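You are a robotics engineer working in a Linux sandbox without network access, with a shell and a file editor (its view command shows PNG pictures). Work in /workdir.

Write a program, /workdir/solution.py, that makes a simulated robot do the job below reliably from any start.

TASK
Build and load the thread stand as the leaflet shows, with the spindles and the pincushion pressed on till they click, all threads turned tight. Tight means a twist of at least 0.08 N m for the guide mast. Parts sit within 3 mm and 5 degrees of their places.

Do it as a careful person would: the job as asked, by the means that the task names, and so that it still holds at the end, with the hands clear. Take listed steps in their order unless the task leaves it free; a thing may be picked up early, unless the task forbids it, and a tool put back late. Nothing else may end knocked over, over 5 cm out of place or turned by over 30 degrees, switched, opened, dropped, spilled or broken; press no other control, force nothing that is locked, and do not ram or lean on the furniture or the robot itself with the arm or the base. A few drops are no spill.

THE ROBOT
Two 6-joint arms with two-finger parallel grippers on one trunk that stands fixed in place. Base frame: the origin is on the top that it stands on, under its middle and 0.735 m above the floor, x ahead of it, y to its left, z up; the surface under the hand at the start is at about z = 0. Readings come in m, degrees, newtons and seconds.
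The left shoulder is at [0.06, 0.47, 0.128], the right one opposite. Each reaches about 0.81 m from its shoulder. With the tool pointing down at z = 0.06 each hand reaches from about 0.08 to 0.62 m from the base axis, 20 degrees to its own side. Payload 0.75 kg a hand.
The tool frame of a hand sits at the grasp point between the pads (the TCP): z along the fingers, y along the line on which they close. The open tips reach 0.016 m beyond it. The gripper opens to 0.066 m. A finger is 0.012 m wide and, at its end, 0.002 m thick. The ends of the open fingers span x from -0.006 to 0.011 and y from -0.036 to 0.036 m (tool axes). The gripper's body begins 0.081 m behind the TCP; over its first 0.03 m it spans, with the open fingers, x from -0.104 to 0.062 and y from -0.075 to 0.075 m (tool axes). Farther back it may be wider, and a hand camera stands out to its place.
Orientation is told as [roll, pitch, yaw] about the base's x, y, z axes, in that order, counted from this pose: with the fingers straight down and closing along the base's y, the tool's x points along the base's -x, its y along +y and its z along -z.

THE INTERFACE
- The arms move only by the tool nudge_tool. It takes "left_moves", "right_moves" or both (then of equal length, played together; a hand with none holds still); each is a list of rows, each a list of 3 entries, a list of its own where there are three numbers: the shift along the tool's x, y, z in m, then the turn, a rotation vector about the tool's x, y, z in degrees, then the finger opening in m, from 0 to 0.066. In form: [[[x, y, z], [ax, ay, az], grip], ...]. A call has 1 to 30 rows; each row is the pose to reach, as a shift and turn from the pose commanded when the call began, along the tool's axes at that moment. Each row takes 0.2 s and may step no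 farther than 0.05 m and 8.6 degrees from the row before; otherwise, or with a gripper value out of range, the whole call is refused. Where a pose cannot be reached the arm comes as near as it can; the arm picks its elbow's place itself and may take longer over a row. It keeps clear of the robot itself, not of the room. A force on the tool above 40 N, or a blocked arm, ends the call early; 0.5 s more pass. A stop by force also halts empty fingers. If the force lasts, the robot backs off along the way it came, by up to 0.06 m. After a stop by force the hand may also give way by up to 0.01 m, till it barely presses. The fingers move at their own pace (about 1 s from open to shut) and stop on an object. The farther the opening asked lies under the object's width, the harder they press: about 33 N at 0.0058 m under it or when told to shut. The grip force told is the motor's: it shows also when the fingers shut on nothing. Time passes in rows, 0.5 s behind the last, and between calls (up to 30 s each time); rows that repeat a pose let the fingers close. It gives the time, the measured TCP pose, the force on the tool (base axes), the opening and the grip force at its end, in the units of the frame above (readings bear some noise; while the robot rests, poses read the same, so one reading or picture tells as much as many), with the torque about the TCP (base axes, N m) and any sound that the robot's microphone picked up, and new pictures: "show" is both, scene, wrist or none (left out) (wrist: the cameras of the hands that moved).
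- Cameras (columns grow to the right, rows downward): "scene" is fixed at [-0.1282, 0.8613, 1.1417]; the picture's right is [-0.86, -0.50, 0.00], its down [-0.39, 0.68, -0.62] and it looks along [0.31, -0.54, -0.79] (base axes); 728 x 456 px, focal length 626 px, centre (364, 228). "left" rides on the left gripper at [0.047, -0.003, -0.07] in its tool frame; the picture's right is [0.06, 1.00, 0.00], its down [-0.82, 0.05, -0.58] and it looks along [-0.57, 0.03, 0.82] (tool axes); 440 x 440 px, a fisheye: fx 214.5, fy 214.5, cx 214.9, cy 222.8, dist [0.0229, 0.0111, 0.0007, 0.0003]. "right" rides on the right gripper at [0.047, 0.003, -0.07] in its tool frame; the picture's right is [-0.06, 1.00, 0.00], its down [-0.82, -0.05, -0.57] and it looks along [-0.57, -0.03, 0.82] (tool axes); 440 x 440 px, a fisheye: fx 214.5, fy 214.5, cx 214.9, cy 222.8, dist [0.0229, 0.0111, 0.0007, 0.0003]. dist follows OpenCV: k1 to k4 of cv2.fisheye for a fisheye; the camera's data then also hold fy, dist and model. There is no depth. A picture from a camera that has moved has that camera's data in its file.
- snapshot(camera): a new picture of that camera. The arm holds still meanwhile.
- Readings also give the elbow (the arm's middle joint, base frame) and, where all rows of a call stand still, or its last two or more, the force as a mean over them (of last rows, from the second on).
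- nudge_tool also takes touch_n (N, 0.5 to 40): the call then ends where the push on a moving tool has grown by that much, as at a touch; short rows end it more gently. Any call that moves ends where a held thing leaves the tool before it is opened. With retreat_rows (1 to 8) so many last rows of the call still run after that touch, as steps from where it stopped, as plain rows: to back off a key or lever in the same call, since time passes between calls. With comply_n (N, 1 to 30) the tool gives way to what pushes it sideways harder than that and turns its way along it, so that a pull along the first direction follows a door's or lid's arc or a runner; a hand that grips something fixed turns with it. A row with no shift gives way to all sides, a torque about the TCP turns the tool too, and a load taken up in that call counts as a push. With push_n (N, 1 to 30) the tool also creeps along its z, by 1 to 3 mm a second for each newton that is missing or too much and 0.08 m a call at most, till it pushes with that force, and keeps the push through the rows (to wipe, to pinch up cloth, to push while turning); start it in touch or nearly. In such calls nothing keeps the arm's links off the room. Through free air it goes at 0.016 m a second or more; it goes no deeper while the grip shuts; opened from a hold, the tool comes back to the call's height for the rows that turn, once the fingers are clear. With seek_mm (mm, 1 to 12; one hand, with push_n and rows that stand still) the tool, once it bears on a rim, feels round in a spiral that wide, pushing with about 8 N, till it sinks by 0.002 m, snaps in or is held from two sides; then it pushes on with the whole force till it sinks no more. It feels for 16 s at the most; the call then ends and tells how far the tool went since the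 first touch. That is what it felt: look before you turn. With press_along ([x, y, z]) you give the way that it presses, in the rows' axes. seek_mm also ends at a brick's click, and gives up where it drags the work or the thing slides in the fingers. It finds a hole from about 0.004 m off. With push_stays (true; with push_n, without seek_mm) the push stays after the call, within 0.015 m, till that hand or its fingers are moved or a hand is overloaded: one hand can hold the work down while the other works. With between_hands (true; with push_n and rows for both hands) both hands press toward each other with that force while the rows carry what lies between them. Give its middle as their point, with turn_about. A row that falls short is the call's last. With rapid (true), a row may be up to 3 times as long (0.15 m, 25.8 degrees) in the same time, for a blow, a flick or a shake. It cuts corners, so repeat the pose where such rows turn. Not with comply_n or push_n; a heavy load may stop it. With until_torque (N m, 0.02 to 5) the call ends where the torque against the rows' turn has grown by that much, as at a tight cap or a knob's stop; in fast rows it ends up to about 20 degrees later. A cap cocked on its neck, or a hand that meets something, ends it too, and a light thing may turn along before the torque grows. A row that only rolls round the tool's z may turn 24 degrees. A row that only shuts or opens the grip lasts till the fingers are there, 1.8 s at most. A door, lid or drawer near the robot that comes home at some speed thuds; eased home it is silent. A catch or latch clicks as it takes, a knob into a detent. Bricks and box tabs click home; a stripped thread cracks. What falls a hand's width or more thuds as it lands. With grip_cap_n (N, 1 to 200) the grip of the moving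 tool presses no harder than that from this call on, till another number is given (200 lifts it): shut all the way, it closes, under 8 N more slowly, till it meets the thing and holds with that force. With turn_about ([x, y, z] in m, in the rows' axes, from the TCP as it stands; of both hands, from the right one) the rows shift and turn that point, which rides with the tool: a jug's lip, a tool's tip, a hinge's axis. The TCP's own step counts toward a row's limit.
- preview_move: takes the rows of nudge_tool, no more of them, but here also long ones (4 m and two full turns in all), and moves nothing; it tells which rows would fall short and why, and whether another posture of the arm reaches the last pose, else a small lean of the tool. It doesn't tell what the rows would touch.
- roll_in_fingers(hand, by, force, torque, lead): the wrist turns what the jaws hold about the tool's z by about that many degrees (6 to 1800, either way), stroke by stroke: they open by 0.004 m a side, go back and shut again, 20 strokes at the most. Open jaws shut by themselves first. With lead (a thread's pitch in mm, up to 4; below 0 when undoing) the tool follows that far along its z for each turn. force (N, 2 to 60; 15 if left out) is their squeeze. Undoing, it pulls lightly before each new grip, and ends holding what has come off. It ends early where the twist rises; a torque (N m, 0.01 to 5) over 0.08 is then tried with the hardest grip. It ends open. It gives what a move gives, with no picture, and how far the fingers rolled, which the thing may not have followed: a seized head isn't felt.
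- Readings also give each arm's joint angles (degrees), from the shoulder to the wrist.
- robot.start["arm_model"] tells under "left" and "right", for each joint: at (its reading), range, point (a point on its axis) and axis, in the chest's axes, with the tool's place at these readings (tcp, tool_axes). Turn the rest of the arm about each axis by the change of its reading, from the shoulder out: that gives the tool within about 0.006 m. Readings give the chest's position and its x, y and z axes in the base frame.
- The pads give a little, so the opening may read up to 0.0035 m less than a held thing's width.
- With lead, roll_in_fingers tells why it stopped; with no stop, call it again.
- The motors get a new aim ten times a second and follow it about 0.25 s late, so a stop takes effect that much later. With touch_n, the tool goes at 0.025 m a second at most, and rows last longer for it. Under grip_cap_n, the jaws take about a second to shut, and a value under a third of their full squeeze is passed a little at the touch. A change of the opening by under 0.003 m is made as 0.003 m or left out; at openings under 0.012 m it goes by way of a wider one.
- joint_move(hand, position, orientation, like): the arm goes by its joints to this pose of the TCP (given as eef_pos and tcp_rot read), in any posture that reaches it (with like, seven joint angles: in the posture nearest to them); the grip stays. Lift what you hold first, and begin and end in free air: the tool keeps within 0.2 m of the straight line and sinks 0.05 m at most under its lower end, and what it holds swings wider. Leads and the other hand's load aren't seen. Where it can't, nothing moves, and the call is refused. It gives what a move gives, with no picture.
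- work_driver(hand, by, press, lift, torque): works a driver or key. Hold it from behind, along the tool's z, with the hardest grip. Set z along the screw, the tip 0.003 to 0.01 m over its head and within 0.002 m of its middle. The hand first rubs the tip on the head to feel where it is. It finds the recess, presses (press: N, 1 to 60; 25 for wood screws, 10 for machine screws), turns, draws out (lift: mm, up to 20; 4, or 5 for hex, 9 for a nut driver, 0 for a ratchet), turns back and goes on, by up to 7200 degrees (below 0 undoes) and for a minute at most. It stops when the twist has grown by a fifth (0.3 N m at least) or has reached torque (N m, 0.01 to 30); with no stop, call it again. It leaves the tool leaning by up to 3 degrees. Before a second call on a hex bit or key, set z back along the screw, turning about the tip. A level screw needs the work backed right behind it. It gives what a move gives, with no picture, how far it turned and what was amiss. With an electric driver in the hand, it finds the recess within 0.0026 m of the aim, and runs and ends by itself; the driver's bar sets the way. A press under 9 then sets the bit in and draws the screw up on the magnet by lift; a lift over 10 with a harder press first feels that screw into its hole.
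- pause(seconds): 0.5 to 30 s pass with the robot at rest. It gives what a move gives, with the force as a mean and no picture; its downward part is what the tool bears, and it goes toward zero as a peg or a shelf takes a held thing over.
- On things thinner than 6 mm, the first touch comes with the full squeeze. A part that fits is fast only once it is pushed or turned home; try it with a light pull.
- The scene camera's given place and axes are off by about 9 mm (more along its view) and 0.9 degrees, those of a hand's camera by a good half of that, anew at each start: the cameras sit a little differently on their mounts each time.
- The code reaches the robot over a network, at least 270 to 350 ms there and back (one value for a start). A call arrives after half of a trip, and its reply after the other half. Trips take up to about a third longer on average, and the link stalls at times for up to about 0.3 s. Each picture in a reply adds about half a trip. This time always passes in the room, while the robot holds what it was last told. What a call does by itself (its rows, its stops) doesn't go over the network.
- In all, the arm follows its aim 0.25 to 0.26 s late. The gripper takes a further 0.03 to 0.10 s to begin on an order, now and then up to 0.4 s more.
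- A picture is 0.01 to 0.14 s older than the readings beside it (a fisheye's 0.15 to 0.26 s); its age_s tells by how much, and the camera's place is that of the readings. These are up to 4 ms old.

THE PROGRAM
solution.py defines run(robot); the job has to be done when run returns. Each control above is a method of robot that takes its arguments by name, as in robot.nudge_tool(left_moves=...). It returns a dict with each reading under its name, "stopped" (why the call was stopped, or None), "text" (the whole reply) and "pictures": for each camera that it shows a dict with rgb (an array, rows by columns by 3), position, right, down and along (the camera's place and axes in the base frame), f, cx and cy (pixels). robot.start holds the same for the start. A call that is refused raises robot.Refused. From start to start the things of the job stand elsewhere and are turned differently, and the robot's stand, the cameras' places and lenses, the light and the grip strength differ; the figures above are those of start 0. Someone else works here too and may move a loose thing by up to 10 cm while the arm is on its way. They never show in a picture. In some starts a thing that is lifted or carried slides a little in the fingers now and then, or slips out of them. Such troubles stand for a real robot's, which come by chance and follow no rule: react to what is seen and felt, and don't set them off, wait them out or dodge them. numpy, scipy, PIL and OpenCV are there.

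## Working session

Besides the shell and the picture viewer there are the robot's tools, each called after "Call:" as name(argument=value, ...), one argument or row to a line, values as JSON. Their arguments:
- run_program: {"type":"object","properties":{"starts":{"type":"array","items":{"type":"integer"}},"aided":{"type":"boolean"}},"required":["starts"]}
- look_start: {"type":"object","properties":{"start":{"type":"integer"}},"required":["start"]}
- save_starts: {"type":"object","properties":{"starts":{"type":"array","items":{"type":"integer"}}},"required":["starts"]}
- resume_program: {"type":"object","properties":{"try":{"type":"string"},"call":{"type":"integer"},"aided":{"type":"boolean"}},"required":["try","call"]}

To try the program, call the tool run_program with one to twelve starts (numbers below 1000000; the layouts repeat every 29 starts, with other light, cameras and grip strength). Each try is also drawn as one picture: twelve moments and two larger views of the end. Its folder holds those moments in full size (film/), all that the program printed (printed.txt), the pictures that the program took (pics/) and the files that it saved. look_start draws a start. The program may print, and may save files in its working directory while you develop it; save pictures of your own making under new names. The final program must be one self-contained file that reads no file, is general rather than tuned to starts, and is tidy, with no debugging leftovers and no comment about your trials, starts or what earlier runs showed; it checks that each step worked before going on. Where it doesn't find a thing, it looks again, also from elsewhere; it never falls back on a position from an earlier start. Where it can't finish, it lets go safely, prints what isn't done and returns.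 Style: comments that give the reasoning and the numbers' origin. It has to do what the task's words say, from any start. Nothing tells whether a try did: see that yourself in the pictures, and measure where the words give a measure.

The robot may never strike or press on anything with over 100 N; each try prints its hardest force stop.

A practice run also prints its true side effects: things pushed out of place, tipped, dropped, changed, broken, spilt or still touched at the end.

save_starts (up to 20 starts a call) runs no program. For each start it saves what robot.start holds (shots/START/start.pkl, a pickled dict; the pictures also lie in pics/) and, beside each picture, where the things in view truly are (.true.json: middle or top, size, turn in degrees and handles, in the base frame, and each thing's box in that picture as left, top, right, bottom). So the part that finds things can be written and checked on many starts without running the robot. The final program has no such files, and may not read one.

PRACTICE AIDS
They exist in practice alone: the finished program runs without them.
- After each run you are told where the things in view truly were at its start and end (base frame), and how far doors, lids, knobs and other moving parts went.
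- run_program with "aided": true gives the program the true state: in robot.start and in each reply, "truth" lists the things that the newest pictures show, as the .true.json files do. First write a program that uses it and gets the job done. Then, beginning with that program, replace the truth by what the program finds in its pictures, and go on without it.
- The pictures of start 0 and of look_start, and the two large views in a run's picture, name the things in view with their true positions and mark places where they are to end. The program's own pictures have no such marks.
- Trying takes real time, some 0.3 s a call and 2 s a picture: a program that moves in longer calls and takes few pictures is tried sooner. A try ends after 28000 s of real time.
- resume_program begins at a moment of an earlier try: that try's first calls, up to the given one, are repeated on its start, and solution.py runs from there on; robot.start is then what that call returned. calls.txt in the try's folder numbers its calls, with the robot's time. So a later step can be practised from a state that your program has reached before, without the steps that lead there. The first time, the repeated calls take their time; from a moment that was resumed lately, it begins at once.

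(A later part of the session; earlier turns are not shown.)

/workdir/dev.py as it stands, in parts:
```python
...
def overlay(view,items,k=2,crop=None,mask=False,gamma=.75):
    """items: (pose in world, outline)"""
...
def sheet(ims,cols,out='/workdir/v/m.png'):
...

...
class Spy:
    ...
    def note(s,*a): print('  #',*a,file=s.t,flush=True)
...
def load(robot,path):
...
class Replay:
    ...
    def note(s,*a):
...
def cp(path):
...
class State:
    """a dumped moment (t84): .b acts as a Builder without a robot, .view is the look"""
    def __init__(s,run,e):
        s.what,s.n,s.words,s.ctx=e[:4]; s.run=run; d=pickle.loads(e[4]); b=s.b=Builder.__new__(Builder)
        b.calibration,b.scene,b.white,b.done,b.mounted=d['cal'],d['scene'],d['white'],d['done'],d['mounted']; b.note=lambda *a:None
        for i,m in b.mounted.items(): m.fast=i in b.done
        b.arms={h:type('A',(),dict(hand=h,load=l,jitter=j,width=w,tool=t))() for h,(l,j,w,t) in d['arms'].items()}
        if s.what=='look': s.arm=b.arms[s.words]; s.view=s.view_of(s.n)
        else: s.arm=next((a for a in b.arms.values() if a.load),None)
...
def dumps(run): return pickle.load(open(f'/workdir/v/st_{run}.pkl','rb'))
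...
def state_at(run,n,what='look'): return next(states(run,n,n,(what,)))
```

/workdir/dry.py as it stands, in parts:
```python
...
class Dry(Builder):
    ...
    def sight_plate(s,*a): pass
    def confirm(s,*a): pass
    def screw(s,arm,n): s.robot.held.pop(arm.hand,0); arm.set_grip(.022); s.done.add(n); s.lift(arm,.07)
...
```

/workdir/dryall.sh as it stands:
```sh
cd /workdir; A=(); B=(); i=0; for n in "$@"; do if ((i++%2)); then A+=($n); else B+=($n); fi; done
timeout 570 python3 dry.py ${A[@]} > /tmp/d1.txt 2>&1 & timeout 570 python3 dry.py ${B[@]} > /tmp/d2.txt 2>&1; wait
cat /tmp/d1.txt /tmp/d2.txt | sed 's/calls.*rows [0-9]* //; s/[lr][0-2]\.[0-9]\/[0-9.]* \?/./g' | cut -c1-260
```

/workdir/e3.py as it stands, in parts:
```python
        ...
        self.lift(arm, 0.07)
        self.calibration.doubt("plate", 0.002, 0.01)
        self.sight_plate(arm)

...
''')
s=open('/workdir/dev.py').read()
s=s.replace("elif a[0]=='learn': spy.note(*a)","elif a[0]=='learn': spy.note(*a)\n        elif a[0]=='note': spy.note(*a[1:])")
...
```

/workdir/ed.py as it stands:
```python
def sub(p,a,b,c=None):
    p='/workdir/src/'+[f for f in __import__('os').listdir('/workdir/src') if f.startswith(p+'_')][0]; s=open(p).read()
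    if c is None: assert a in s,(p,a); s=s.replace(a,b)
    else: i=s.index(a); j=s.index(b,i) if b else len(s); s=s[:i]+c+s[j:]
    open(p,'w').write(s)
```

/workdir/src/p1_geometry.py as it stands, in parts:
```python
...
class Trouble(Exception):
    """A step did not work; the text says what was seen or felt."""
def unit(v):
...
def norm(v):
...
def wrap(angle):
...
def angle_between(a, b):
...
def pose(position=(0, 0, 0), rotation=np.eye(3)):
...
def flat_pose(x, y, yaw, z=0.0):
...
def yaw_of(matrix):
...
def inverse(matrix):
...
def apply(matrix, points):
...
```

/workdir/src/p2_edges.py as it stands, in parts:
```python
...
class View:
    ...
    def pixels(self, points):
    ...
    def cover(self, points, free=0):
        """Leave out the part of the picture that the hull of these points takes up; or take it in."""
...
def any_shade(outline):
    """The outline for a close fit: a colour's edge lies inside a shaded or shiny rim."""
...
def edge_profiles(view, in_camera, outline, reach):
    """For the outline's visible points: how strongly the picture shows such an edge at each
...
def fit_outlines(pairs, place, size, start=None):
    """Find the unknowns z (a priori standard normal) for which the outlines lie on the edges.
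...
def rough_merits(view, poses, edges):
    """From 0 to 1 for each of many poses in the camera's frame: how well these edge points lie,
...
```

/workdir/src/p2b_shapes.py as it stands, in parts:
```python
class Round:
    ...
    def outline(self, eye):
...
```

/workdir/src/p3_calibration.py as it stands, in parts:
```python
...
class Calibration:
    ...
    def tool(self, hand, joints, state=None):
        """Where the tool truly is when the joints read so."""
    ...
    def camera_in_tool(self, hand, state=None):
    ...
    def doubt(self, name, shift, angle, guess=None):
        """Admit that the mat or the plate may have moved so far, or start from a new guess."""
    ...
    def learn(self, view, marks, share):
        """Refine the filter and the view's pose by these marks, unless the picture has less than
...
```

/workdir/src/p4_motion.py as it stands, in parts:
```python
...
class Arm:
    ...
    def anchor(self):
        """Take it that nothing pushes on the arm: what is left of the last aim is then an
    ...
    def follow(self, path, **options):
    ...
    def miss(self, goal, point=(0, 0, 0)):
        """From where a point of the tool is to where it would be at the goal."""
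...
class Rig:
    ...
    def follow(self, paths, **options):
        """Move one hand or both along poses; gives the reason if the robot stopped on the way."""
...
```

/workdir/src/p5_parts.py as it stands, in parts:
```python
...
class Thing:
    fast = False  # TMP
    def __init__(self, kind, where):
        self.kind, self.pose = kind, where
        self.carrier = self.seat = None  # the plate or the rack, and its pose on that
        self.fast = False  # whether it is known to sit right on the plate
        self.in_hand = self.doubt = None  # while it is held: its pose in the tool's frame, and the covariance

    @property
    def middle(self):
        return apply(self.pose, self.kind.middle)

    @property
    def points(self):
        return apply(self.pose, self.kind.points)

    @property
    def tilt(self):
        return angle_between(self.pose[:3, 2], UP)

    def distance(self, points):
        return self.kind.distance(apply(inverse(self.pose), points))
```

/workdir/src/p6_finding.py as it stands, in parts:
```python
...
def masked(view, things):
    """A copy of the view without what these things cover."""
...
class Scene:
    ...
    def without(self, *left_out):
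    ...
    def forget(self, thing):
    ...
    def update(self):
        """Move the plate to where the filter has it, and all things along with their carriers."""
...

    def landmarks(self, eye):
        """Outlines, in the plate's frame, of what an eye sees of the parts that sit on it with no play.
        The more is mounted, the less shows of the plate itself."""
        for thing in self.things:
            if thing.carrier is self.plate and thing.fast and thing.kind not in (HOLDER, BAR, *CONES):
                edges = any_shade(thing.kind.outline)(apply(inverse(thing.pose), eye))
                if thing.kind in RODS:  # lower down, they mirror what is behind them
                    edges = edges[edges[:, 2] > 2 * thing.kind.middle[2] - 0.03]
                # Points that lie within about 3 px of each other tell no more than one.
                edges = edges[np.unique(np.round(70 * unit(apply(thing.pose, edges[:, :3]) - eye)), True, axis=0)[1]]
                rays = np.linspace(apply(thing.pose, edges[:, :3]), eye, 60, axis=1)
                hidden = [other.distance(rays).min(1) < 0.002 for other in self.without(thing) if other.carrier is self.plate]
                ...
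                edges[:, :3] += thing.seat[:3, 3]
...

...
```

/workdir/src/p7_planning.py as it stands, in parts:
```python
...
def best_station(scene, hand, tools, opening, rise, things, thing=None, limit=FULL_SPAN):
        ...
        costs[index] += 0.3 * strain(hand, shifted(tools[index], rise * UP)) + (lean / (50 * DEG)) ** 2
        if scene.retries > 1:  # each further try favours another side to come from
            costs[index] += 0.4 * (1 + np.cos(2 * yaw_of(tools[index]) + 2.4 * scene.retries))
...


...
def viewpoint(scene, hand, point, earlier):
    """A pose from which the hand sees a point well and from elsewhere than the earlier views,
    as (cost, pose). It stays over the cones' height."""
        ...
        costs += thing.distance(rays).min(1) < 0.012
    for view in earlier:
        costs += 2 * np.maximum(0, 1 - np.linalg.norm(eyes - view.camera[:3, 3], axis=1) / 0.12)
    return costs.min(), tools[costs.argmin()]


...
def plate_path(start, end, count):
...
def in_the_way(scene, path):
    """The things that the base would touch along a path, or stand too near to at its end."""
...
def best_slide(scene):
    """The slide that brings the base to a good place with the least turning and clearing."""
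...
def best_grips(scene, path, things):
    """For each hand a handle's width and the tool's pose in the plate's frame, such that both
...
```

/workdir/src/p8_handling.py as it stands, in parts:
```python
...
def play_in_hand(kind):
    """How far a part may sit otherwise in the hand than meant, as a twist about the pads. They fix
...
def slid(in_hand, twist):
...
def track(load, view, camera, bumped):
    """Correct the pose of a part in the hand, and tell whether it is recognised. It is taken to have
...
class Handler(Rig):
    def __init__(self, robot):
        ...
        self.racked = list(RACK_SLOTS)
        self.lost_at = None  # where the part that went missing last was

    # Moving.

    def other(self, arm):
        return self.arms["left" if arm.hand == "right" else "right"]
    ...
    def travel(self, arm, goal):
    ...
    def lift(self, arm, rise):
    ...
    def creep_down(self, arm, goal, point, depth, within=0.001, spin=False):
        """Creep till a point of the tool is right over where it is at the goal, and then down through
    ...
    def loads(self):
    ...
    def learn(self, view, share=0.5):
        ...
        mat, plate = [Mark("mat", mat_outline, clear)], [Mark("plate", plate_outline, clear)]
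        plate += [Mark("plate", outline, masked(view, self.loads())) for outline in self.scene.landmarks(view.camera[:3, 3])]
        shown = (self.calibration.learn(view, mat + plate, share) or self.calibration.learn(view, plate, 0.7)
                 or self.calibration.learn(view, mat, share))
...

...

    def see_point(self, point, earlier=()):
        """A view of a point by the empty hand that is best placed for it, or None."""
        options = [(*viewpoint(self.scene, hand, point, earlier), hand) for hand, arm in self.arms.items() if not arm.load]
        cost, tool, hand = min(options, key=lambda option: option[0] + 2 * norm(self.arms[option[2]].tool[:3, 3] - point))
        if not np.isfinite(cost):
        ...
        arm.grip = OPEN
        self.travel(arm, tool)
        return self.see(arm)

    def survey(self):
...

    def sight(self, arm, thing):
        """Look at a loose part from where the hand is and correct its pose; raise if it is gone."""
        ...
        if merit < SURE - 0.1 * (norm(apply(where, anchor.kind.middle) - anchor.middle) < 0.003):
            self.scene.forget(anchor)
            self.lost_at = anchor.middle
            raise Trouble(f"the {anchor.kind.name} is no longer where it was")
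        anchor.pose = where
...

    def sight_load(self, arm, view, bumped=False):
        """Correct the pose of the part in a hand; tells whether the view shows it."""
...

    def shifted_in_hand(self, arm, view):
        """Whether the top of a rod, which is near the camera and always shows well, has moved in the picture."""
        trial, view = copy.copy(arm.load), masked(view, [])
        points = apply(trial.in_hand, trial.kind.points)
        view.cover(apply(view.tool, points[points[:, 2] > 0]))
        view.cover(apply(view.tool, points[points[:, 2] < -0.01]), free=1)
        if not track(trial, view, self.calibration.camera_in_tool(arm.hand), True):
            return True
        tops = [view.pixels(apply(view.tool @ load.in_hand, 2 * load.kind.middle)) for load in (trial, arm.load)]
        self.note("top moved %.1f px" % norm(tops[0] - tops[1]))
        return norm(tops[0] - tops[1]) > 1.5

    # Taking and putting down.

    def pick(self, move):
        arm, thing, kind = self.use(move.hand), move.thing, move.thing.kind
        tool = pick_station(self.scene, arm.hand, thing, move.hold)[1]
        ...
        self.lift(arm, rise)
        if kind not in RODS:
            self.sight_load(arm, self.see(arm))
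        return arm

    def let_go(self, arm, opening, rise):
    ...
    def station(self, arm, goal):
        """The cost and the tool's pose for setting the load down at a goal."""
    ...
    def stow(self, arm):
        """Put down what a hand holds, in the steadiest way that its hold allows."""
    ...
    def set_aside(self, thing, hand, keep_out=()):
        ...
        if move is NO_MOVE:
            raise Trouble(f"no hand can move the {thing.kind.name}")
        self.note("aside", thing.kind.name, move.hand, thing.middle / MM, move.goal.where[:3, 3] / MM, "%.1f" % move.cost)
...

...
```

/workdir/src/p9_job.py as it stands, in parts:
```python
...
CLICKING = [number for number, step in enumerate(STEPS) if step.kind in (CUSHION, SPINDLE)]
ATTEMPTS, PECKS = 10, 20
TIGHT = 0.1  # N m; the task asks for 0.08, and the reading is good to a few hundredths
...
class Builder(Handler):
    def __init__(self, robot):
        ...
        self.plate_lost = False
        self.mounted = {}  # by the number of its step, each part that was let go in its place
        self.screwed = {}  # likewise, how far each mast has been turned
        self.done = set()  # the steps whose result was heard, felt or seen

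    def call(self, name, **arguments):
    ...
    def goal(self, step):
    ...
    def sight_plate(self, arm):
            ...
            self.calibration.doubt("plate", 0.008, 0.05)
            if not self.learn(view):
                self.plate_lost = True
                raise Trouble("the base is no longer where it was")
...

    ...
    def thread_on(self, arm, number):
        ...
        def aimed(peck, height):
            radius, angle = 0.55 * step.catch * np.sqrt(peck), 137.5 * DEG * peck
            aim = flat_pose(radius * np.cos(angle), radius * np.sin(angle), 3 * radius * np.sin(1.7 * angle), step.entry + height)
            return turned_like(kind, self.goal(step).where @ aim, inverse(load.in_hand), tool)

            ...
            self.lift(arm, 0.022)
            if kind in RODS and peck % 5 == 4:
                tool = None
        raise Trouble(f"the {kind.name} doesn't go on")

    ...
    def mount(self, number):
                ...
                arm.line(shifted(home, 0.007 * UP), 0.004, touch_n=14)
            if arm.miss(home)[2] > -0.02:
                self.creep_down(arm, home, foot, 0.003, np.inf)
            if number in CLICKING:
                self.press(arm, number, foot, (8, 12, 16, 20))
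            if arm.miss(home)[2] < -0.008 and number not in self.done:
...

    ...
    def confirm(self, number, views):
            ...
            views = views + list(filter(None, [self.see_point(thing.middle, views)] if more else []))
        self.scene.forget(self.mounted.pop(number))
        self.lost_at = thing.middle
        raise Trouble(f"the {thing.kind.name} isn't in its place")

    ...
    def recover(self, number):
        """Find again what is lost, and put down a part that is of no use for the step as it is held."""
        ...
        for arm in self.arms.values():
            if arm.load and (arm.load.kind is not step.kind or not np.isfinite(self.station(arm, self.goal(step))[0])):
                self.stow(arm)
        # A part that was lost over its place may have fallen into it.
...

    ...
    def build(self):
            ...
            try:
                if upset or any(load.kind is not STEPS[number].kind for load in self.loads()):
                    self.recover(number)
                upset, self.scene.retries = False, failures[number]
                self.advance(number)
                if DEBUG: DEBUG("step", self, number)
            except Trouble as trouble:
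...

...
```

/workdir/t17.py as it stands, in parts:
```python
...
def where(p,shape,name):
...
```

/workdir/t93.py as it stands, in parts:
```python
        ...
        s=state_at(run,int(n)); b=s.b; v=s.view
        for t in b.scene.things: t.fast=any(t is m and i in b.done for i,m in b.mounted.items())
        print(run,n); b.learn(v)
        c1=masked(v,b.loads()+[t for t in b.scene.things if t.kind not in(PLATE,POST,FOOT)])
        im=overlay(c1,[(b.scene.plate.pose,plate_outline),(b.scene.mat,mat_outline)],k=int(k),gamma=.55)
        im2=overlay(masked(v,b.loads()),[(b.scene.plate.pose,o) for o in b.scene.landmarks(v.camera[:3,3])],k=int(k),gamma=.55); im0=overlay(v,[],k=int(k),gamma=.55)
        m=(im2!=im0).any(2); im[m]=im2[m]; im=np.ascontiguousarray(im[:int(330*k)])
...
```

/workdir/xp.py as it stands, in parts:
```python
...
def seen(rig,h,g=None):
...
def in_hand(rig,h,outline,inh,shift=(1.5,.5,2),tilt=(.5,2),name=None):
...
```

```bash
cd /workdir && cat > /tmp/e.py <<'E'
import sys; sys.path.insert(0,'/workdir')
from ed import sub
sub('p7','def plate_path','def in_the_way','''def plate_path(start, end, bent, count):
    """A straight way, or one that is bent so as to begin along x and to end along y."""
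    turned, shift = wrap(yaw_of(end) - yaw_of(start)), end[:2, 3] - start[:2, 3]
    return [flat_pose(*(start[:2, 3] + (part + bent * part * (1 - part) * np.array([1, -1])) * shift),
                      yaw_of(start) + part * turned, MAT_TOP) for part in np.linspace(0, 1, count)]


''')
sub('p7','''        path = plate_path(start, end, 7)
''','''    if best[1] is None:
        raise Trouble("the base can't''','''        for bent in (False, True):
            path = plate_path(start, end, bent, 7)
            blockers = in_the_way(scene, path)
            if not any(thing.kind in (RACK, EASEL, POST, FOOT) for thing in blockers):
                clearing = sum(1.0 if thing.kind.round else 1.5 for thing in blockers)
                ranked.append((cost + 0.2 * bent + clearing, Slide(path, bent, None, blockers)))
    best = (np.inf, None)
    for cost, slide in sorted(ranked, key=lambda option: option[0])[:50]:
        if cost < best[0] - 1.5:
            effort, grips = best_grips(scene, slide.path, scene.without(*slide.blockers))
            best = (cost + effort, slide._replace(grips=grips)) if cost + effort < best[0] else best
''')
sub('p7','Slide = namedtuple("Slide", "path grips blockers")','Slide = namedtuple("Slide", "path bent grips blockers")')
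sub('p9','''            count = 2 + int(norm(end[:3, 3] - start[:3, 3]) / 0.006''','''            count = 2 + int((1 + 0.4 * slide.bent) * norm(end[:3, 3] - start[:3, 3]) / 0.006''')
sub('p9','''            self.follow({hand: [where @ hold for where in plate_path(start, end, count)[1:] + [end]] for hand, hold in holds.items()})
''','''            path = plate_path(start, end, slide.bent, count)[1:] + [end]
            self.follow({hand: [where @ hold for where in path] for hand, hold in holds.items()})
''')
# rods and slides in the hand
sub('p8','''    outline, back = any_shade(load.kind.outline), inverse(camera)
''','''    merit, where, doubt = max(options''','''    outline, back = any_shade(load.kind.outline), inverse(camera)
    expected = len(edge_profiles(view, back @ load.in_hand, outline, 1)[0])

    def fit_near(start, doubt, handicap):
        factor = np.linalg.cholesky(doubt)
        fit = fit_outlines([(view, outline)], lambda z: [back @ slid(start, factor @ z)], 6)
        return (fit.found[0] / (max(fit.seen[0], 0.7 * expected) + 3) - handicap, slid(start, factor @ fit.z),
                factor @ np.linalg.inv(fit.weight) @ factor.T)

    play = np.diag(play_in_hand(load.kind)) ** 2
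    options = [fit_near(load.in_hand, load.doubt + 0.1**2 * play + np.diag([0, 0, 0, 0, bumped * 0.3 * DEG, 0]) ** 2, 0)]
    if options[0][0] < 0.85:
        down, held_at = unit(-view.tool[2, :3] * [1, 0, 1]), apply(inverse(load.in_hand), PAD)[2]
        lowest_hold, highest_hold = min(held_at, load.kind.grip) - 0.008, 2 * load.kind.middle[2] + 0.005
        aside, sunk = MM * np.mgrid[-4:4.1, round((lowest_hold - held_at) / MM):(highest_hold - held_at) / MM].reshape(2, -1)
        shifts, leads = aside[:, None] * np.cross(EY, down) + sunk[:, None] * down, []
        for angle in DEG * np.r_[-40:-10:3, -10:10, 10:41:3]:
            swung = slid(load.in_hand, np.r_[0, 0, 0, angle * EY])
            poses = np.tile(swung, (len(shifts), 1, 1))
            poses[:, :3, 3] += shifts
            oddness = (0.02 * np.log1p(abs(angle) / DEG) * (0.7 if bumped else 2) + 15 * abs(aside)
                       + 0.02 * np.log1p(abs(sunk) / MM) * np.where(bumped | (sunk < 0), 2.5, 0.7))
            merits = rough_merits(view, back @ poses, outline(apply(inverse(swung), camera[:3, 3]))) - 0.7 * oddness
            leads.append((merits.max(), poses[merits.argmax()], oddness[merits.argmax()]))
        options += [fit_near(start, load.doubt + 0.4**2 * play + np.diag([0, 0, 0, 0, DEG, 0]) ** 2, 0.04 + oddness)
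                    for _, start, oddness in sorted(leads, key=lambda lead: -lead[0])[:3]]
''')
E
python3 /tmp/e.py; cat > t96.py <<'E'
"""t96.py run:calls [bumped]: redo sight_load"""
from dev import *
import dev
dev.DEBUG=lambda *a: print(*a[1:]) if a[0]=='note' else None
ims=[]
for a in sys.argv[2:]:
    run,ns=a.split(':')
    for n in ns.split(','):
        s=state_at(run,int(n)); b=s.b; v=s.view; b.learn(v); t0=time.time(); print(n,s.ctx,b.sight_load(s.arm,v,bool(int(sys.argv[1]))),'%.1fs'%(time.time()-t0))
        ims.append(overlay(v,[(v.tool@s.arm.load.in_hand,any_shade(s.arm.load.kind.outline))],k=2,crop=(220,230,130)))
sheet(ims,4)
E
python3 t96.py 1 031_start11:162,164;python3 t96.py 0 031_start11:162,164; python3 - <<'E'
import sys; sys.path.insert(0,'/workdir')
from dev import *
b=cp('031_start17/cp_found*'); s=best_slide(b.scene); print(s.bent,s.path[-1][:2,3],yaw_of(s.path[-1])/DEG,[t.kind.name for t in s.blockers])
E
```

```text
in hand mast [-1.6  0.1 36.1 -0.2 -0.   0. ] 0.24 0.56
162 inspect<thread_on<mount True 3.1s
in hand mast [-1.6  0.1 36.1 -0.2 -0.1  0. ] 0.18 0.58
164 inspect<thread_on<mount True 3.0s
in hand mast [-1.6  0.1 36.1 -0.2 -0.   0. ] 0.24 0.65
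162 inspect<thread_on<mount True 2.6s
in hand mast [-1.6  0.1 36.1 -0.2 -0.1  0. ] 0.20 0.69
164 inspect<thread_on<mount True 2.4s
True [0.3  0.14] -30.000000000000004 []
```

```bash
cd /workdir && cat > t97.py <<'E'
"""t97.py RUNS: true - estimated offset of the load from the plate at the last looks before pecks, in the hand's heading frame"""
from dev import *
NAME={'bobbin':'large metal bobbin','cone':'quilting thread cone','holder':'cone holder','bar':'thread guide bar','spindle':'steel spindle','mast':'guide mast','pincushion':'red pincushion'}
for run in sys.argv[1:]:
    f=open(f'runs/{run}/log.pkl','rb'); T={}
    while True:
        try: n,name,k,r=pickle.load(f)
        except EOFError: break
        if name=='snapshot' and r.get('truth'): T[n]=r['truth']
    cal=None; R={}; key=None
    for e in dumps(run):
        if e[0]=='pick': key=(e[1],e[2][0],e[2][1])
        if e[0]!='look' or e[1]<100 or e[1]>1600: continue
        s=State(run,e); b=s.b; old=b.calibration; var=np.diag(old.covariance)[37:]
        if cal is None or (var>.0045**2).any() and 'slide' in s.ctx: cal=copy.deepcopy(old); last=var
        if (var>last*1.3).any(): cal.covariance[37:,37:]+=np.diag(np.maximum(var-last,0))
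        last=var; b.calibration=cal; b.scene.calibration=cal; b.scene.update(); v=s.view; b.learn(v)
        L=s.arm.load
        if not L or 'thread_on' not in s.ctx or 'inspect' in s.ctx or s.n not in T or not key: continue
        tr=T[s.n]; P=[t for t in tr if t['name']=='thread stand base']; est=v.tool@L.in_hand; mid=apply(est,L.kind.middle)
        C=[t for t in tr if t['name']==NAME[L.kind.name.split()[-1]] and norm(t['centre']-mid)<.02]
        if not P or not C: continue
        d=np.array(C[0]['centre'])-np.r_[P[0]['centre'][:2],MAT_TOP]-(mid-b.scene.plate.pose[:3,3])
        h=unit((v.camera[:3,3]-v.tool[:3,3]+.001*v.tool[:3,0])*[1,1,0]) ; h=unit(np.cross(v.tool[:3,1],UP)); h*=np.sign(h@v.tool[:3,0])
        R.setdefault(key,[]).append([d@h/MM,d@np.cross(UP,h)/MM,d[2]/MM,angle_between(v.camera[:3,3]-mid,UP)/DEG])
    for k,x in R.items():
        x=np.array(x); x=x[len(x)>2:]; print(k[1],run[9:],k[0],k[2][0],len(x),np.median(x,0).round(1))
E
python3 t97.py 031_start13 031_start2 031_start5 > /tmp/a.txt & python3 t97.py 031_start22 031_start23 031_start26 031_start6 > /tmp/b.txt; wait; cat /tmp/a.txt /tmp/b.txt | sort | awk '{k=$1$2; if($2+0>0) k=$1; if(k!=p) printf "\n%s: ",k; p=k; sub(/^[a-z ]*/,""); gsub(/  */," "); printf "%s; ",$0}'
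```

```text
beigebobbin: 13 1130 l 2 [ 0.2 -0.2 0.8 35.4]; 2 1024 l 9 [-0.5 -0.1 -0.9 13.1]; 22 1205 l 4 [ 0.4 1.2 1.3 38.4]; 23 1122 l 53 [ 1.5 0.3 1.8 34.6]; 5 1136 l 2 [ 0.3 0. -0.3 19.1]; 6 1267 l 8 [ 0.7 -0.2 -0.9 17.7]; 
beigecone: 13 848 l 2 [ 0.1 0.2 -3.9 56.9]; 2 793 l 2 [-0.2 -0.1 -3.9 31.1]; 22 968 l 2 [ 0.2 1. -2.6 11.7]; 23 899 r 2 [-0.7 -0.6 -3.8 57.6]; 26 971 r 11 [-0.1 0.2 -4.5 56.2]; 5 868 l 7 [ 0.1 0.4 -3.7 26.7]; 6 935 l 2 [-0. -1. -5. 36.9]; 
bluebobbin: 13 1043 l 2 [-0.2 -0.6 0.8 36.4]; 2 949 l 2 [-0.3 0.3 -0.4 13.4]; 22 1119 l 2 [ 2.5 1.6 1.1 37.6]; 23 1046 r 2 [-0.5 -0.6 -0.5 9. ]; 26 1203 r 44 [ 0.2 -0.4 0.4 36.3]; 5 1054 l 2 [-0.4 -0.2 0.1 18.4]; 6 1147 l 8 [ 0.2 -0.1 0.1 17.9]; 
bluecone: 13 803 l 2 [-1.2 0.1 -3.6 34.4]; 2 720 l 2 [-0.3 0.6 -4.6 31.5]; 22 892 l 2 [ 0.3 -1. -3. 35.1]; 23 768 r 2 [ 0.1 -0.4 -3. 1.2]; 23 831 l 5 [ 0.3 -0.2 -3.8 45.3]; 26 821 r 2 [ 0.5 -0.2 -4.1 52.1]; 26 889 r 7 [ 0.5 -0.1 -4.4 43.4]; 5 794 l 2 [ 0.1 -0.1 -3.7 26.8]; 6 725 r 4 [ 0.2 0.4 -3.1 15.8]; 6 841 l 4 [ 0. -0.1 -4.9 35.8]; 
coneholder: 13 533 l 2 [ 0.4 -0.8 0.5 27.9]; 13 600 l 4 [-0.1 0. -0.1 37. ]; 13 657 l 6 [ 1.2 0.3 0. 46.9]; 2 520 l 4 [ 0.3 0.3 -0.5 23. ]; 2 594 l 2 [-0.5 -0.4 0.1 61.6]; 2 639 l 2 [-0.1 -0.7 -0.6 53. ]; 22 666 l 6 [-0.7 1.7 -1. 28.5]; 22 756 l 2 [-0.7 0.2 -0. 57.1]; 22 795 l 4 [-1.2 -0. 0. 58.3]; 23 633 l 2 [-0.6 -0.3 0.3 28.7]; 23 673 l 4 [ 0.2 -0.1 0. 28.7]; 23 728 l 2 [ 0.3 0.4 -0.1 48.7]; 26 632 l 2 [-0.9 0.1 -0.7 25.9]; 26 698 l 2 [-0.3 0. 0.3 27.8]; 26 739 l 6 [-0.5 0.2 -0.1 26.5]; 5 617 l 2 [-0.4 0. -0.1 29.3]; 5 678 l 2 [-0. -0.2 -0. 49.3]; 5 724 l 2 [ 0.3 0.4 -1. 10.1]; 6 568 l 4 [-0.2 0.1 -0.2 29.2]; 6 621 l 4 [-0.1 -0.3 -0.1 29.2]; 6 683 l 2 [-0.5 -0.3 -0.7 11.8]; 
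guidebar: 13 1255 l 22 [-0.3 -0.4 0.5 22. ]; 2 1184 l 29 [ 1.2 0.5 0.5 30.3]; 5 1279 l 22 [-0.7 0.3 0.6 29.5]; 6 1482 l 8 [ 0.8 -1.1 0.5 29.4]; 
mast: 13 144 l 2 [-2.3 0.1 0.1 26.6]; 13 208 l 2 [ 0.9 0.6 -0.6 27.8]; 2 118 l 2 [ 0.3 1.5 -0. 23.8]; 2 187 l 10 [ 0.3 -0.6 -0.2 23.6]; 22 129 l 2 [ 2.6 0.4 0.7 28.5]; 22 199 l 6 [-1.5 -1.9 -0.5 27.7]; 23 119 l 15 [-0.1 -0.5 0.5 26.4]; 23 273 l 4 [-0.1 -0.4 1.4 26.7]; 26 196 l 2 [-0.6 -0.2 0. 25.4]; 26 88 l 5 [-0.2 -0.7 -0.6 25.3]; 5 119 l 13 [-0.1 0.1 -0.1 29.7]; 5 263 l 2 [ 0.9 1.2 0.9 28.5]; 6 117 l 4 [-0.8 -0.5 0.7 27.5]; 6 202 l 2 [-1.2 -1.1 0.4 26.2]; 
pincushion: 2 335 l 2 [-0.6 -0.9 0.2 23.2]; 
pinkbobbin: 13 1208 l 2 [ 1.4 -0. 0.9 45.3]; 2 1136 l 2 [-1.3 -0.3 -0.7 13.5]; 22 1306 l 34 [-0.3 -0.2 1.8 46.3]; 5 1214 l 4 [ 0.2 0.2 0.1 18.9]; 6 1398 l 6 [-0.3 -0.5 -0.8 8.8]; 
pinkcone: 13 897 r 2 [ 1.9 -0.5 -3.9 65.1]; 13 968 l 2 [-0.5 0.7 -3.5 44.9]; 2 869 l 2 [ 0.3 -0.4 -4.4 32.4]; 22 1019 r 4 [-0.8 -0.2 -1.8 6.4]; 23 997 l 2 [-0.1 0.5 -3.9 35.6]; 26 1152 l 2 [ 0.2 -0. -3.9 23.6]; 5 977 l 2 [-0.1 0.5 -3.6 26.5]; 6 1023 l 9 [-0.3 0.7 -3.9 35. ]; 
spindle: 13 337 l 4 [-1. -1.1 -0.8 28.9]; 13 400 l 4 [-1.3 -0.2 -0.8 28.7]; 13 449 l 8 [-1.1 -0.4 -1.3 29. ]; 2 378 l 2 [-0.8 -0.6 -1.2 25.6]; 2 419 l 4 [-1.3 0.3 -1.3 24.5]; 2 468 l 4 [-0.7 0.1 -1.1 34.3]; 22 335 l 4 [-0.7 1.8 -0.4 28.4]; 22 386 l 10 [-0.1 0.6 -0.4 30.6]; 22 497 l 17 [ 1.4 -0. 0.4 30.8]; 23 451 l 4 [-0.2 -0.1 -0.7 29.6]; 23 519 l 8 [-0.7 -0.1 -0.7 30.4]; 23 590 l 2 [-1.1 0. -0.8 29.2]; 26 473 l 2 [-0.4 0.1 -1. 27.8]; 26 515 l 2 [-0.6 0.5 -1. 28.6]; 26 558 l 4 [-1.2 0.7 -1.3 27.5]; 5 385 l 12 [-0.6 0.5 -1.1 31.9]; 5 490 l 2 [-0.8 0.5 -0.7 31.8]; 5 539 l 8 [-0.3 0.8 -0.6 31.2]; 6 434 l 2 [-0.6 -0.2 -0.4 30.6]; 6 482 l 2 [-1.2 -0.4 -0.6 30.5]; 6 526 l 2 [-0.9 -0.6 -0.7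 31.4]; 
```

```bash
cd /workdir && cat > /tmp/e.py <<'E'
import sys; sys.path.insert(0,'/workdir')
from ed import sub
sub('p5','    fast = False  # TMP\n','')
sub('p5','''        self.fast = False  # whether it is known to sit right on the plate
''','')
sub('p6','''    def landmarks(self, eye):
        """Outlines, in the plate's frame, of what an eye sees of the parts that sit on it with no play.
        The more is mounted, the less shows of the plate itself."""
        for thing in self.things:
            if thing.carrier is self.plate and thing.fast and thing.kind not in (HOLDER, BAR, *CONES):''','''    def landmarks(self, eye, mounted):
        """Outlines, in the plate's frame, of what an eye sees of those mounted parts that have no play.
        The more is mounted, the less shows of the plate itself."""
        for thing in mounted:
            if thing.kind not in (HOLDER, BAR, *CONES):''')
sub('p8','''        plate += [Mark("plate", outline, masked(view, self.loads())) for outline in self.scene.landmarks(view.camera[:3, 3])]
''','''        fast = [thing for number, thing in self.mounted.items() if number in self.done]
        plate += [Mark("plate", outline, masked(view, self.loads())) for outline in self.scene.landmarks(view.camera[:3, 3], fast)]
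''')
sub('p8','''        self.lost_at = None  # where the part that went missing last was
''','''        self.lost_at = None  # where the part that went missing last was
        self.eyes = []  # from where the last searching looks were taken
        self.mounted = {}  # by the number of its step, each part that was let go in its place
        self.done = set()  # the steps whose result was heard, felt or seen
''')
sub('p9','''        self.mounted = {}  # by the number of its step, each part that was let go in its place
        self.screwed = {}  # likewise, how far each mast has been turned
        self.done = set()  # the steps whose result was heard, felt or seen
''','''        self.screwed = {}  # by the number of its step, how far each mast has been turned
''')
# looks from elsewhere
sub('p8','''    def see_point(self, point, earlier=()):
        """A view of a point by the empty hand that is best placed for it, or None."""
        options = [(*viewpoint(self.scene, hand, point, earlier), hand)''','''    def see_point(self, point, earlier=()):
        """A new view of a point by the empty hand that is best placed for it, or None."""
        eyes = self.eyes[-4:] + [view.camera[:3, 3] for view in earlier]
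        options = [(*viewpoint(self.scene, hand, point, eyes), hand)''')
sub('p8','''        self.travel(arm, tool)
        return self.see(arm)
''','''        self.eyes.append((tool @ self.calibration.camera_in_tool(hand))[:3, 3])
        self.travel(arm, tool)
        return self.see(arm)
''')
sub('p7','''    """A pose from which the hand sees a point well and from elsewhere than the earlier views,''','''    """A pose from which the hand sees a point well and from elsewhere than the earlier eyes,''')
sub('p7','''    for view in earlier:
        costs += 2 * np.maximum(0, 1 - np.linalg.norm(eyes - view.camera[:3, 3], axis=1) / 0.12)
''','''    if earlier:
        costs += 2 * np.maximum(0, 1 - np.linalg.norm(eyes[:, None] - earlier, axis=2).min(1) / 0.12)
''')
sub('p8','''            self.scene.forget(anchor)
            self.lost_at = anchor.middle
            raise Trouble(f"the {anchor.kind.name} is no longer where it was")''','''            raise self.lose(anchor, f"the {anchor.kind.name} is no longer where it was")''')
sub('p8','''    def sight(self, arm, thing):''','''    def lose(self, thing, reason):
        """Strike a part from the scene, so that it is looked for again; gives the trouble to raise."""
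        self.scene.forget(thing)
        self.lost_at = thing.middle
        return Trouble(reason)

    def sight(self, arm, thing):''')
sub('p8','''            raise Trouble(f"no hand can move the {thing.kind.name}")''','''            raise self.lose(thing.carrier or thing, f"no hand can move the {thing.kind.name} as it seems to lie")''')
sub('p9','''        self.scene.forget(self.mounted.pop(number))
        self.lost_at = thing.middle
        raise Trouble(f"the {thing.kind.name} isn't in its place")''','''        raise self.lose(self.mounted.pop(number), f"the {thing.kind.name} isn't in its place")''')
sub('p7','if scene.retries > 1:  # each','if scene.retries:  # each')
# rods: look at the top after the lift
sub('p8','''    def shifted_in_hand''','''    # Taking and putting down.''','''    def shifted_in_hand(self, arm, view):
        """Whether the top of a rod, which is near the camera and always shows well, has moved in the
        picture. If so, it gives a first idea of how the rod sits now."""
        load, trial, view = arm.load, copy.copy(arm.load), masked(view, [])
        points = apply(trial.in_hand, trial.kind.points)
        view.cover(apply(view.tool, points[points[:, 2] > 0]))
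        view.cover(apply(view.tool, points[points[:, 2] < -0.003]), free=1)
        if not track(trial, view, self.calibration.camera_in_tool(arm.hand), True):
            return True
        tops = [view.pixels(apply(view.tool @ rod.in_hand, 2 * rod.kind.middle)) for rod in (trial, load)]
        self.note("top moved %.1f px" % norm(tops[0] - tops[1]))
        if norm(tops[0] - tops[1]) > 8:
            load.in_hand, load.doubt = trial.in_hand, load.doubt + np.diag(play_in_hand(load.kind)) ** 2
        return norm(tops[0] - tops[1]) > 1.5

''')
sub('p8','''        if kind not in RODS:
            self.sight_load(arm, self.see(arm))
        return arm
''','''        foot = thing.in_hand[2, 3]
        (self.shifted_in_hand if kind in RODS else self.sight_load)(arm, self.see(arm))
        if thing.in_hand[2, 3] > foot + 0.008:  # it has slid down in the fingers
            self.lift(arm, thing.in_hand[2, 3] - foot)
        return arm
''')
sub('p9','ATTEMPTS, PECKS = 10, 20','ATTEMPTS, PECKS = 12, 7')
sub('p9','''            radius, angle = 0.55 * step.catch * np.sqrt(peck), 137.5 * DEG * peck
''','''            radius = (0.55 + 0.15 * (self.scene.retries % 4)) * step.catch * np.sqrt(peck)
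            angle = 137.5 * DEG * (peck + PECKS * self.scene.retries)
''')
sub('p9','''            if kind in RODS and peck % 5 == 4:
                tool = None
        raise''','''        self.calibration.doubt("plate", 0.002, 0.01)
        raise''')
sub('p9','''            if arm.miss(home)[2] > -0.02:
                self.creep_down(arm, home, foot, 0.003, np.inf)
''','''            if arm.miss(home)[2] > -0.02:
                if self.creep_down(arm, home, foot, 0.007, np.inf) > 0.007 and kind is BAR:
                    raise Trouble("the guide bar finds nothing to rest on")
''')
sub('p9','''            if arm.load and (arm.load.kind is not step.kind or not np.isfinite(self.station(arm, self.goal(step))[0])):
                self.stow(arm)''','''            regrip = step.kind not in RODS and self.scene.retries % 3 == 0
            if arm.load and (regrip or arm.load.kind is not step.kind or not np.isfinite(self.station(arm, self.goal(step))[0])):
                self.stow(arm)''')
sub('p9','''            try:
                if upset or any(load.kind is not STEPS[number].kind for load in self.loads()):
                    self.recover(number)
                upset, self.scene.retries = False, failures[number]
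''','''            self.scene.retries = failures[number]
            try:
                if upset or any(load.kind is not STEPS[number].kind for load in self.loads()):
                    self.recover(number)
                upset = False
''')
sub('p9','if not self.learn(view):\n                self.plate_lost','if not self.learn(view, 0.7):\n                self.plate_lost')
s=open('/workdir/dev.py').read().replace("\n        for i,m in b.mounted.items(): m.fast=i in b.done\n","\n"); open('/workdir/dev.py','w').write(s)
s=open('/workdir/t93.py').read().replace("        for t in b.scene.things: t.fast=any(t is m and i in b.done for i,m in b.mounted.items())\n","").replace("landmarks(v.camera[:3,3])","landmarks(v.camera[:3,3],[m for i,m in b.mounted.items() if i in b.done])"); open('/workdir/t93.py','w').write(s)
E
python3 /tmp/e.py; cat > t98.py <<'E'
"""t98.py RUNS: the look at a rod's top, from the state at the pick, on the first later look"""
from dev import *
import dev
dev.DEBUG=lambda *a: print(*a[1:],end=' ') if a[0]=='note' else None
for run in sys.argv[1:]:
    want=False
    for e in dumps(run):
        if e[0]=='pick': want=e[2][0] in('mast','spindle')
        if e[0]=='look' and want:
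            want=False; s=State(run,e); b=s.b; b.note=lambda *a:print(*a,end=' '); v=s.view; b.learn(v); print(run,s.n,end=' '); print(b.shifted_in_hand(s.arm,v),end=' | '); b.sight_load(s.arm,v,True); print()
E
python3 t98.py 031_start11 031_start22 031_start5 | sed 's/  */ /g'
```

```text
031_start11 162 in hand mast [-1.6 0.1 36.1 -0.2 -0. 0. ] 0.13 0.58 top moved 120.8 px True | in hand mast [-0.4 0. 0.4 0. 0.1 -0. ] 0.76 0.76 
031_start22 133 in hand mast [-1.5 0.2 0.6 0.5 -0.7 -0. ] 0.75 0.75 top moved 2.9 px True | in hand mast [-1.4 0.1 0.6 0.5 -0.6 -0. ] 0.80 0.80 
031_start22 203 in hand mast [ 0.4 -0. 0.3 -0.5 -0.5 0. ] 0.76 0.76 top moved 3.2 px True | in hand mast [ 0.7 0.1 0.3 -0.6 -0.2 -0. ] 0.84 0.84 
031_start22 339 in hand spindle [ 1.1 0. 0.2 0. -0.2 0. ] 0.78 0.78 top moved 3.4 px True | in hand spindle [ 0.8 0.1 0.3 -0.1 -0.4 -0. ] 0.81 0.81 
031_start22 390 in hand spindle [ 0.9 0.1 -1.3 0. -0.2 -0. ] 0.67 0.67 top moved 1.7 px True | in hand spindle [-0.1 0.1 -1. 0. -0.8 -0. ] 0.69 0.69 
031_start22 501 in hand spindle [ 0.6 0. -0.8 -0. 0. 0. ] 0.75 0.75 top moved 1.2 px False | in hand spindle [-0.4 0. -0.4 0.1 -0.5 0. ] 0.75 0.75 
031_start5 123 in hand mast [ 0.3 0.2 0.2 0.5 -0.7 -0. ] 0.79 0.79 top moved 4.8 px True | in hand mast [ 0.1 0. 0.2 0.7 -0.6 -0. ] 0.84 0.84 
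031_start5 267 in hand mast [ 0.5 -0. 0.4 -0.1 -0.8 0. ] 0.75 0.75 top moved 3.2 px True | in hand mast [ 1. 0.1 0.4 -0.2 -0.1 -0. ] 0.83 0.83 
031_start5 389 in hand spindle [ 1.9 0.1 -0.7 -0.3 -0.8 0. ] 0.66 0.66 top moved 2.8 px True | in hand spindle [ 1.6 -0. -0.6 -0.1 -0.9 0. ] 0.71 0.71 
031_start5 494 in hand spindle [ 1.7 -0.1 3. -0.3 -2.3 0. ] 0.60 0.66 top moved 19.2 px True | in hand spindle [-0.9 0.1 0.2 -0. -0.7 0. ] 0.73 0.73 
031_start5 543 in hand spindle [ 1. 0.2 -1.3 -0. -0.6 0. ] 0.89 0.89 top moved 1.7 px True | in hand spindle [ 0.3 0. -1.1 0.2 -1.2 -0. ] 0.91 0.91 
```

```bash
cd /workdir && bash dryall.sh 17 9; cat solution.py; cp -r src bak/src_run032
```

```text
guide bar: the guide bar finds nothing to rest on
9 FAIL at 15 51s |  [264. 160.] -90 ['cone', 'guid'] 0.0; aside cohol0.5 gubal0.9 blcor1.5 becor1.6 blbor1.0 bebor1.0 pibor1.1 | cost ..........r4.1/0.0 ...r5.1/0.3 ...
guide bar: the guide bar finds nothing to rest on
17 FAIL at 15 39s |  [300. 144.] -30 [] 0.0; aside blbor0.7 | cost ............r3.4/0.3 ..r3.7/1.5 .
import sys
sys.path.insert(0,'/workdir')
import dev
def run(robot):
    dev.main(robot)
```

```bash
cd /workdir && sed -i 's/^    def confirm(s,\*a): pass/    def confirm(s,*a): pass\n    def creep_down(s,arm,goal,point,depth,within=.001,spin=False): return Builder.creep_down(s,arm,goal,point,.003 if within==np.inf else depth,within,spin)/' dry.py && bash dryall.sh 17 9
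```

```text
9 ok 47s |  [264. 160.] -90 ['cone', 'guid'] 0.0; aside cohol0.5 gubal0.9 blcor1.5 becor1.6 blbor1.0 bebor1.0 pibor1.1 | cost ..........r4.1/0.0 ...r5.1/0.3 ...
17 ok 37s |  [300. 144.] -30 [] 0.0; aside blbor0.7 | cost ............r3.4/0.3 ..r3.7/1.5 .
```

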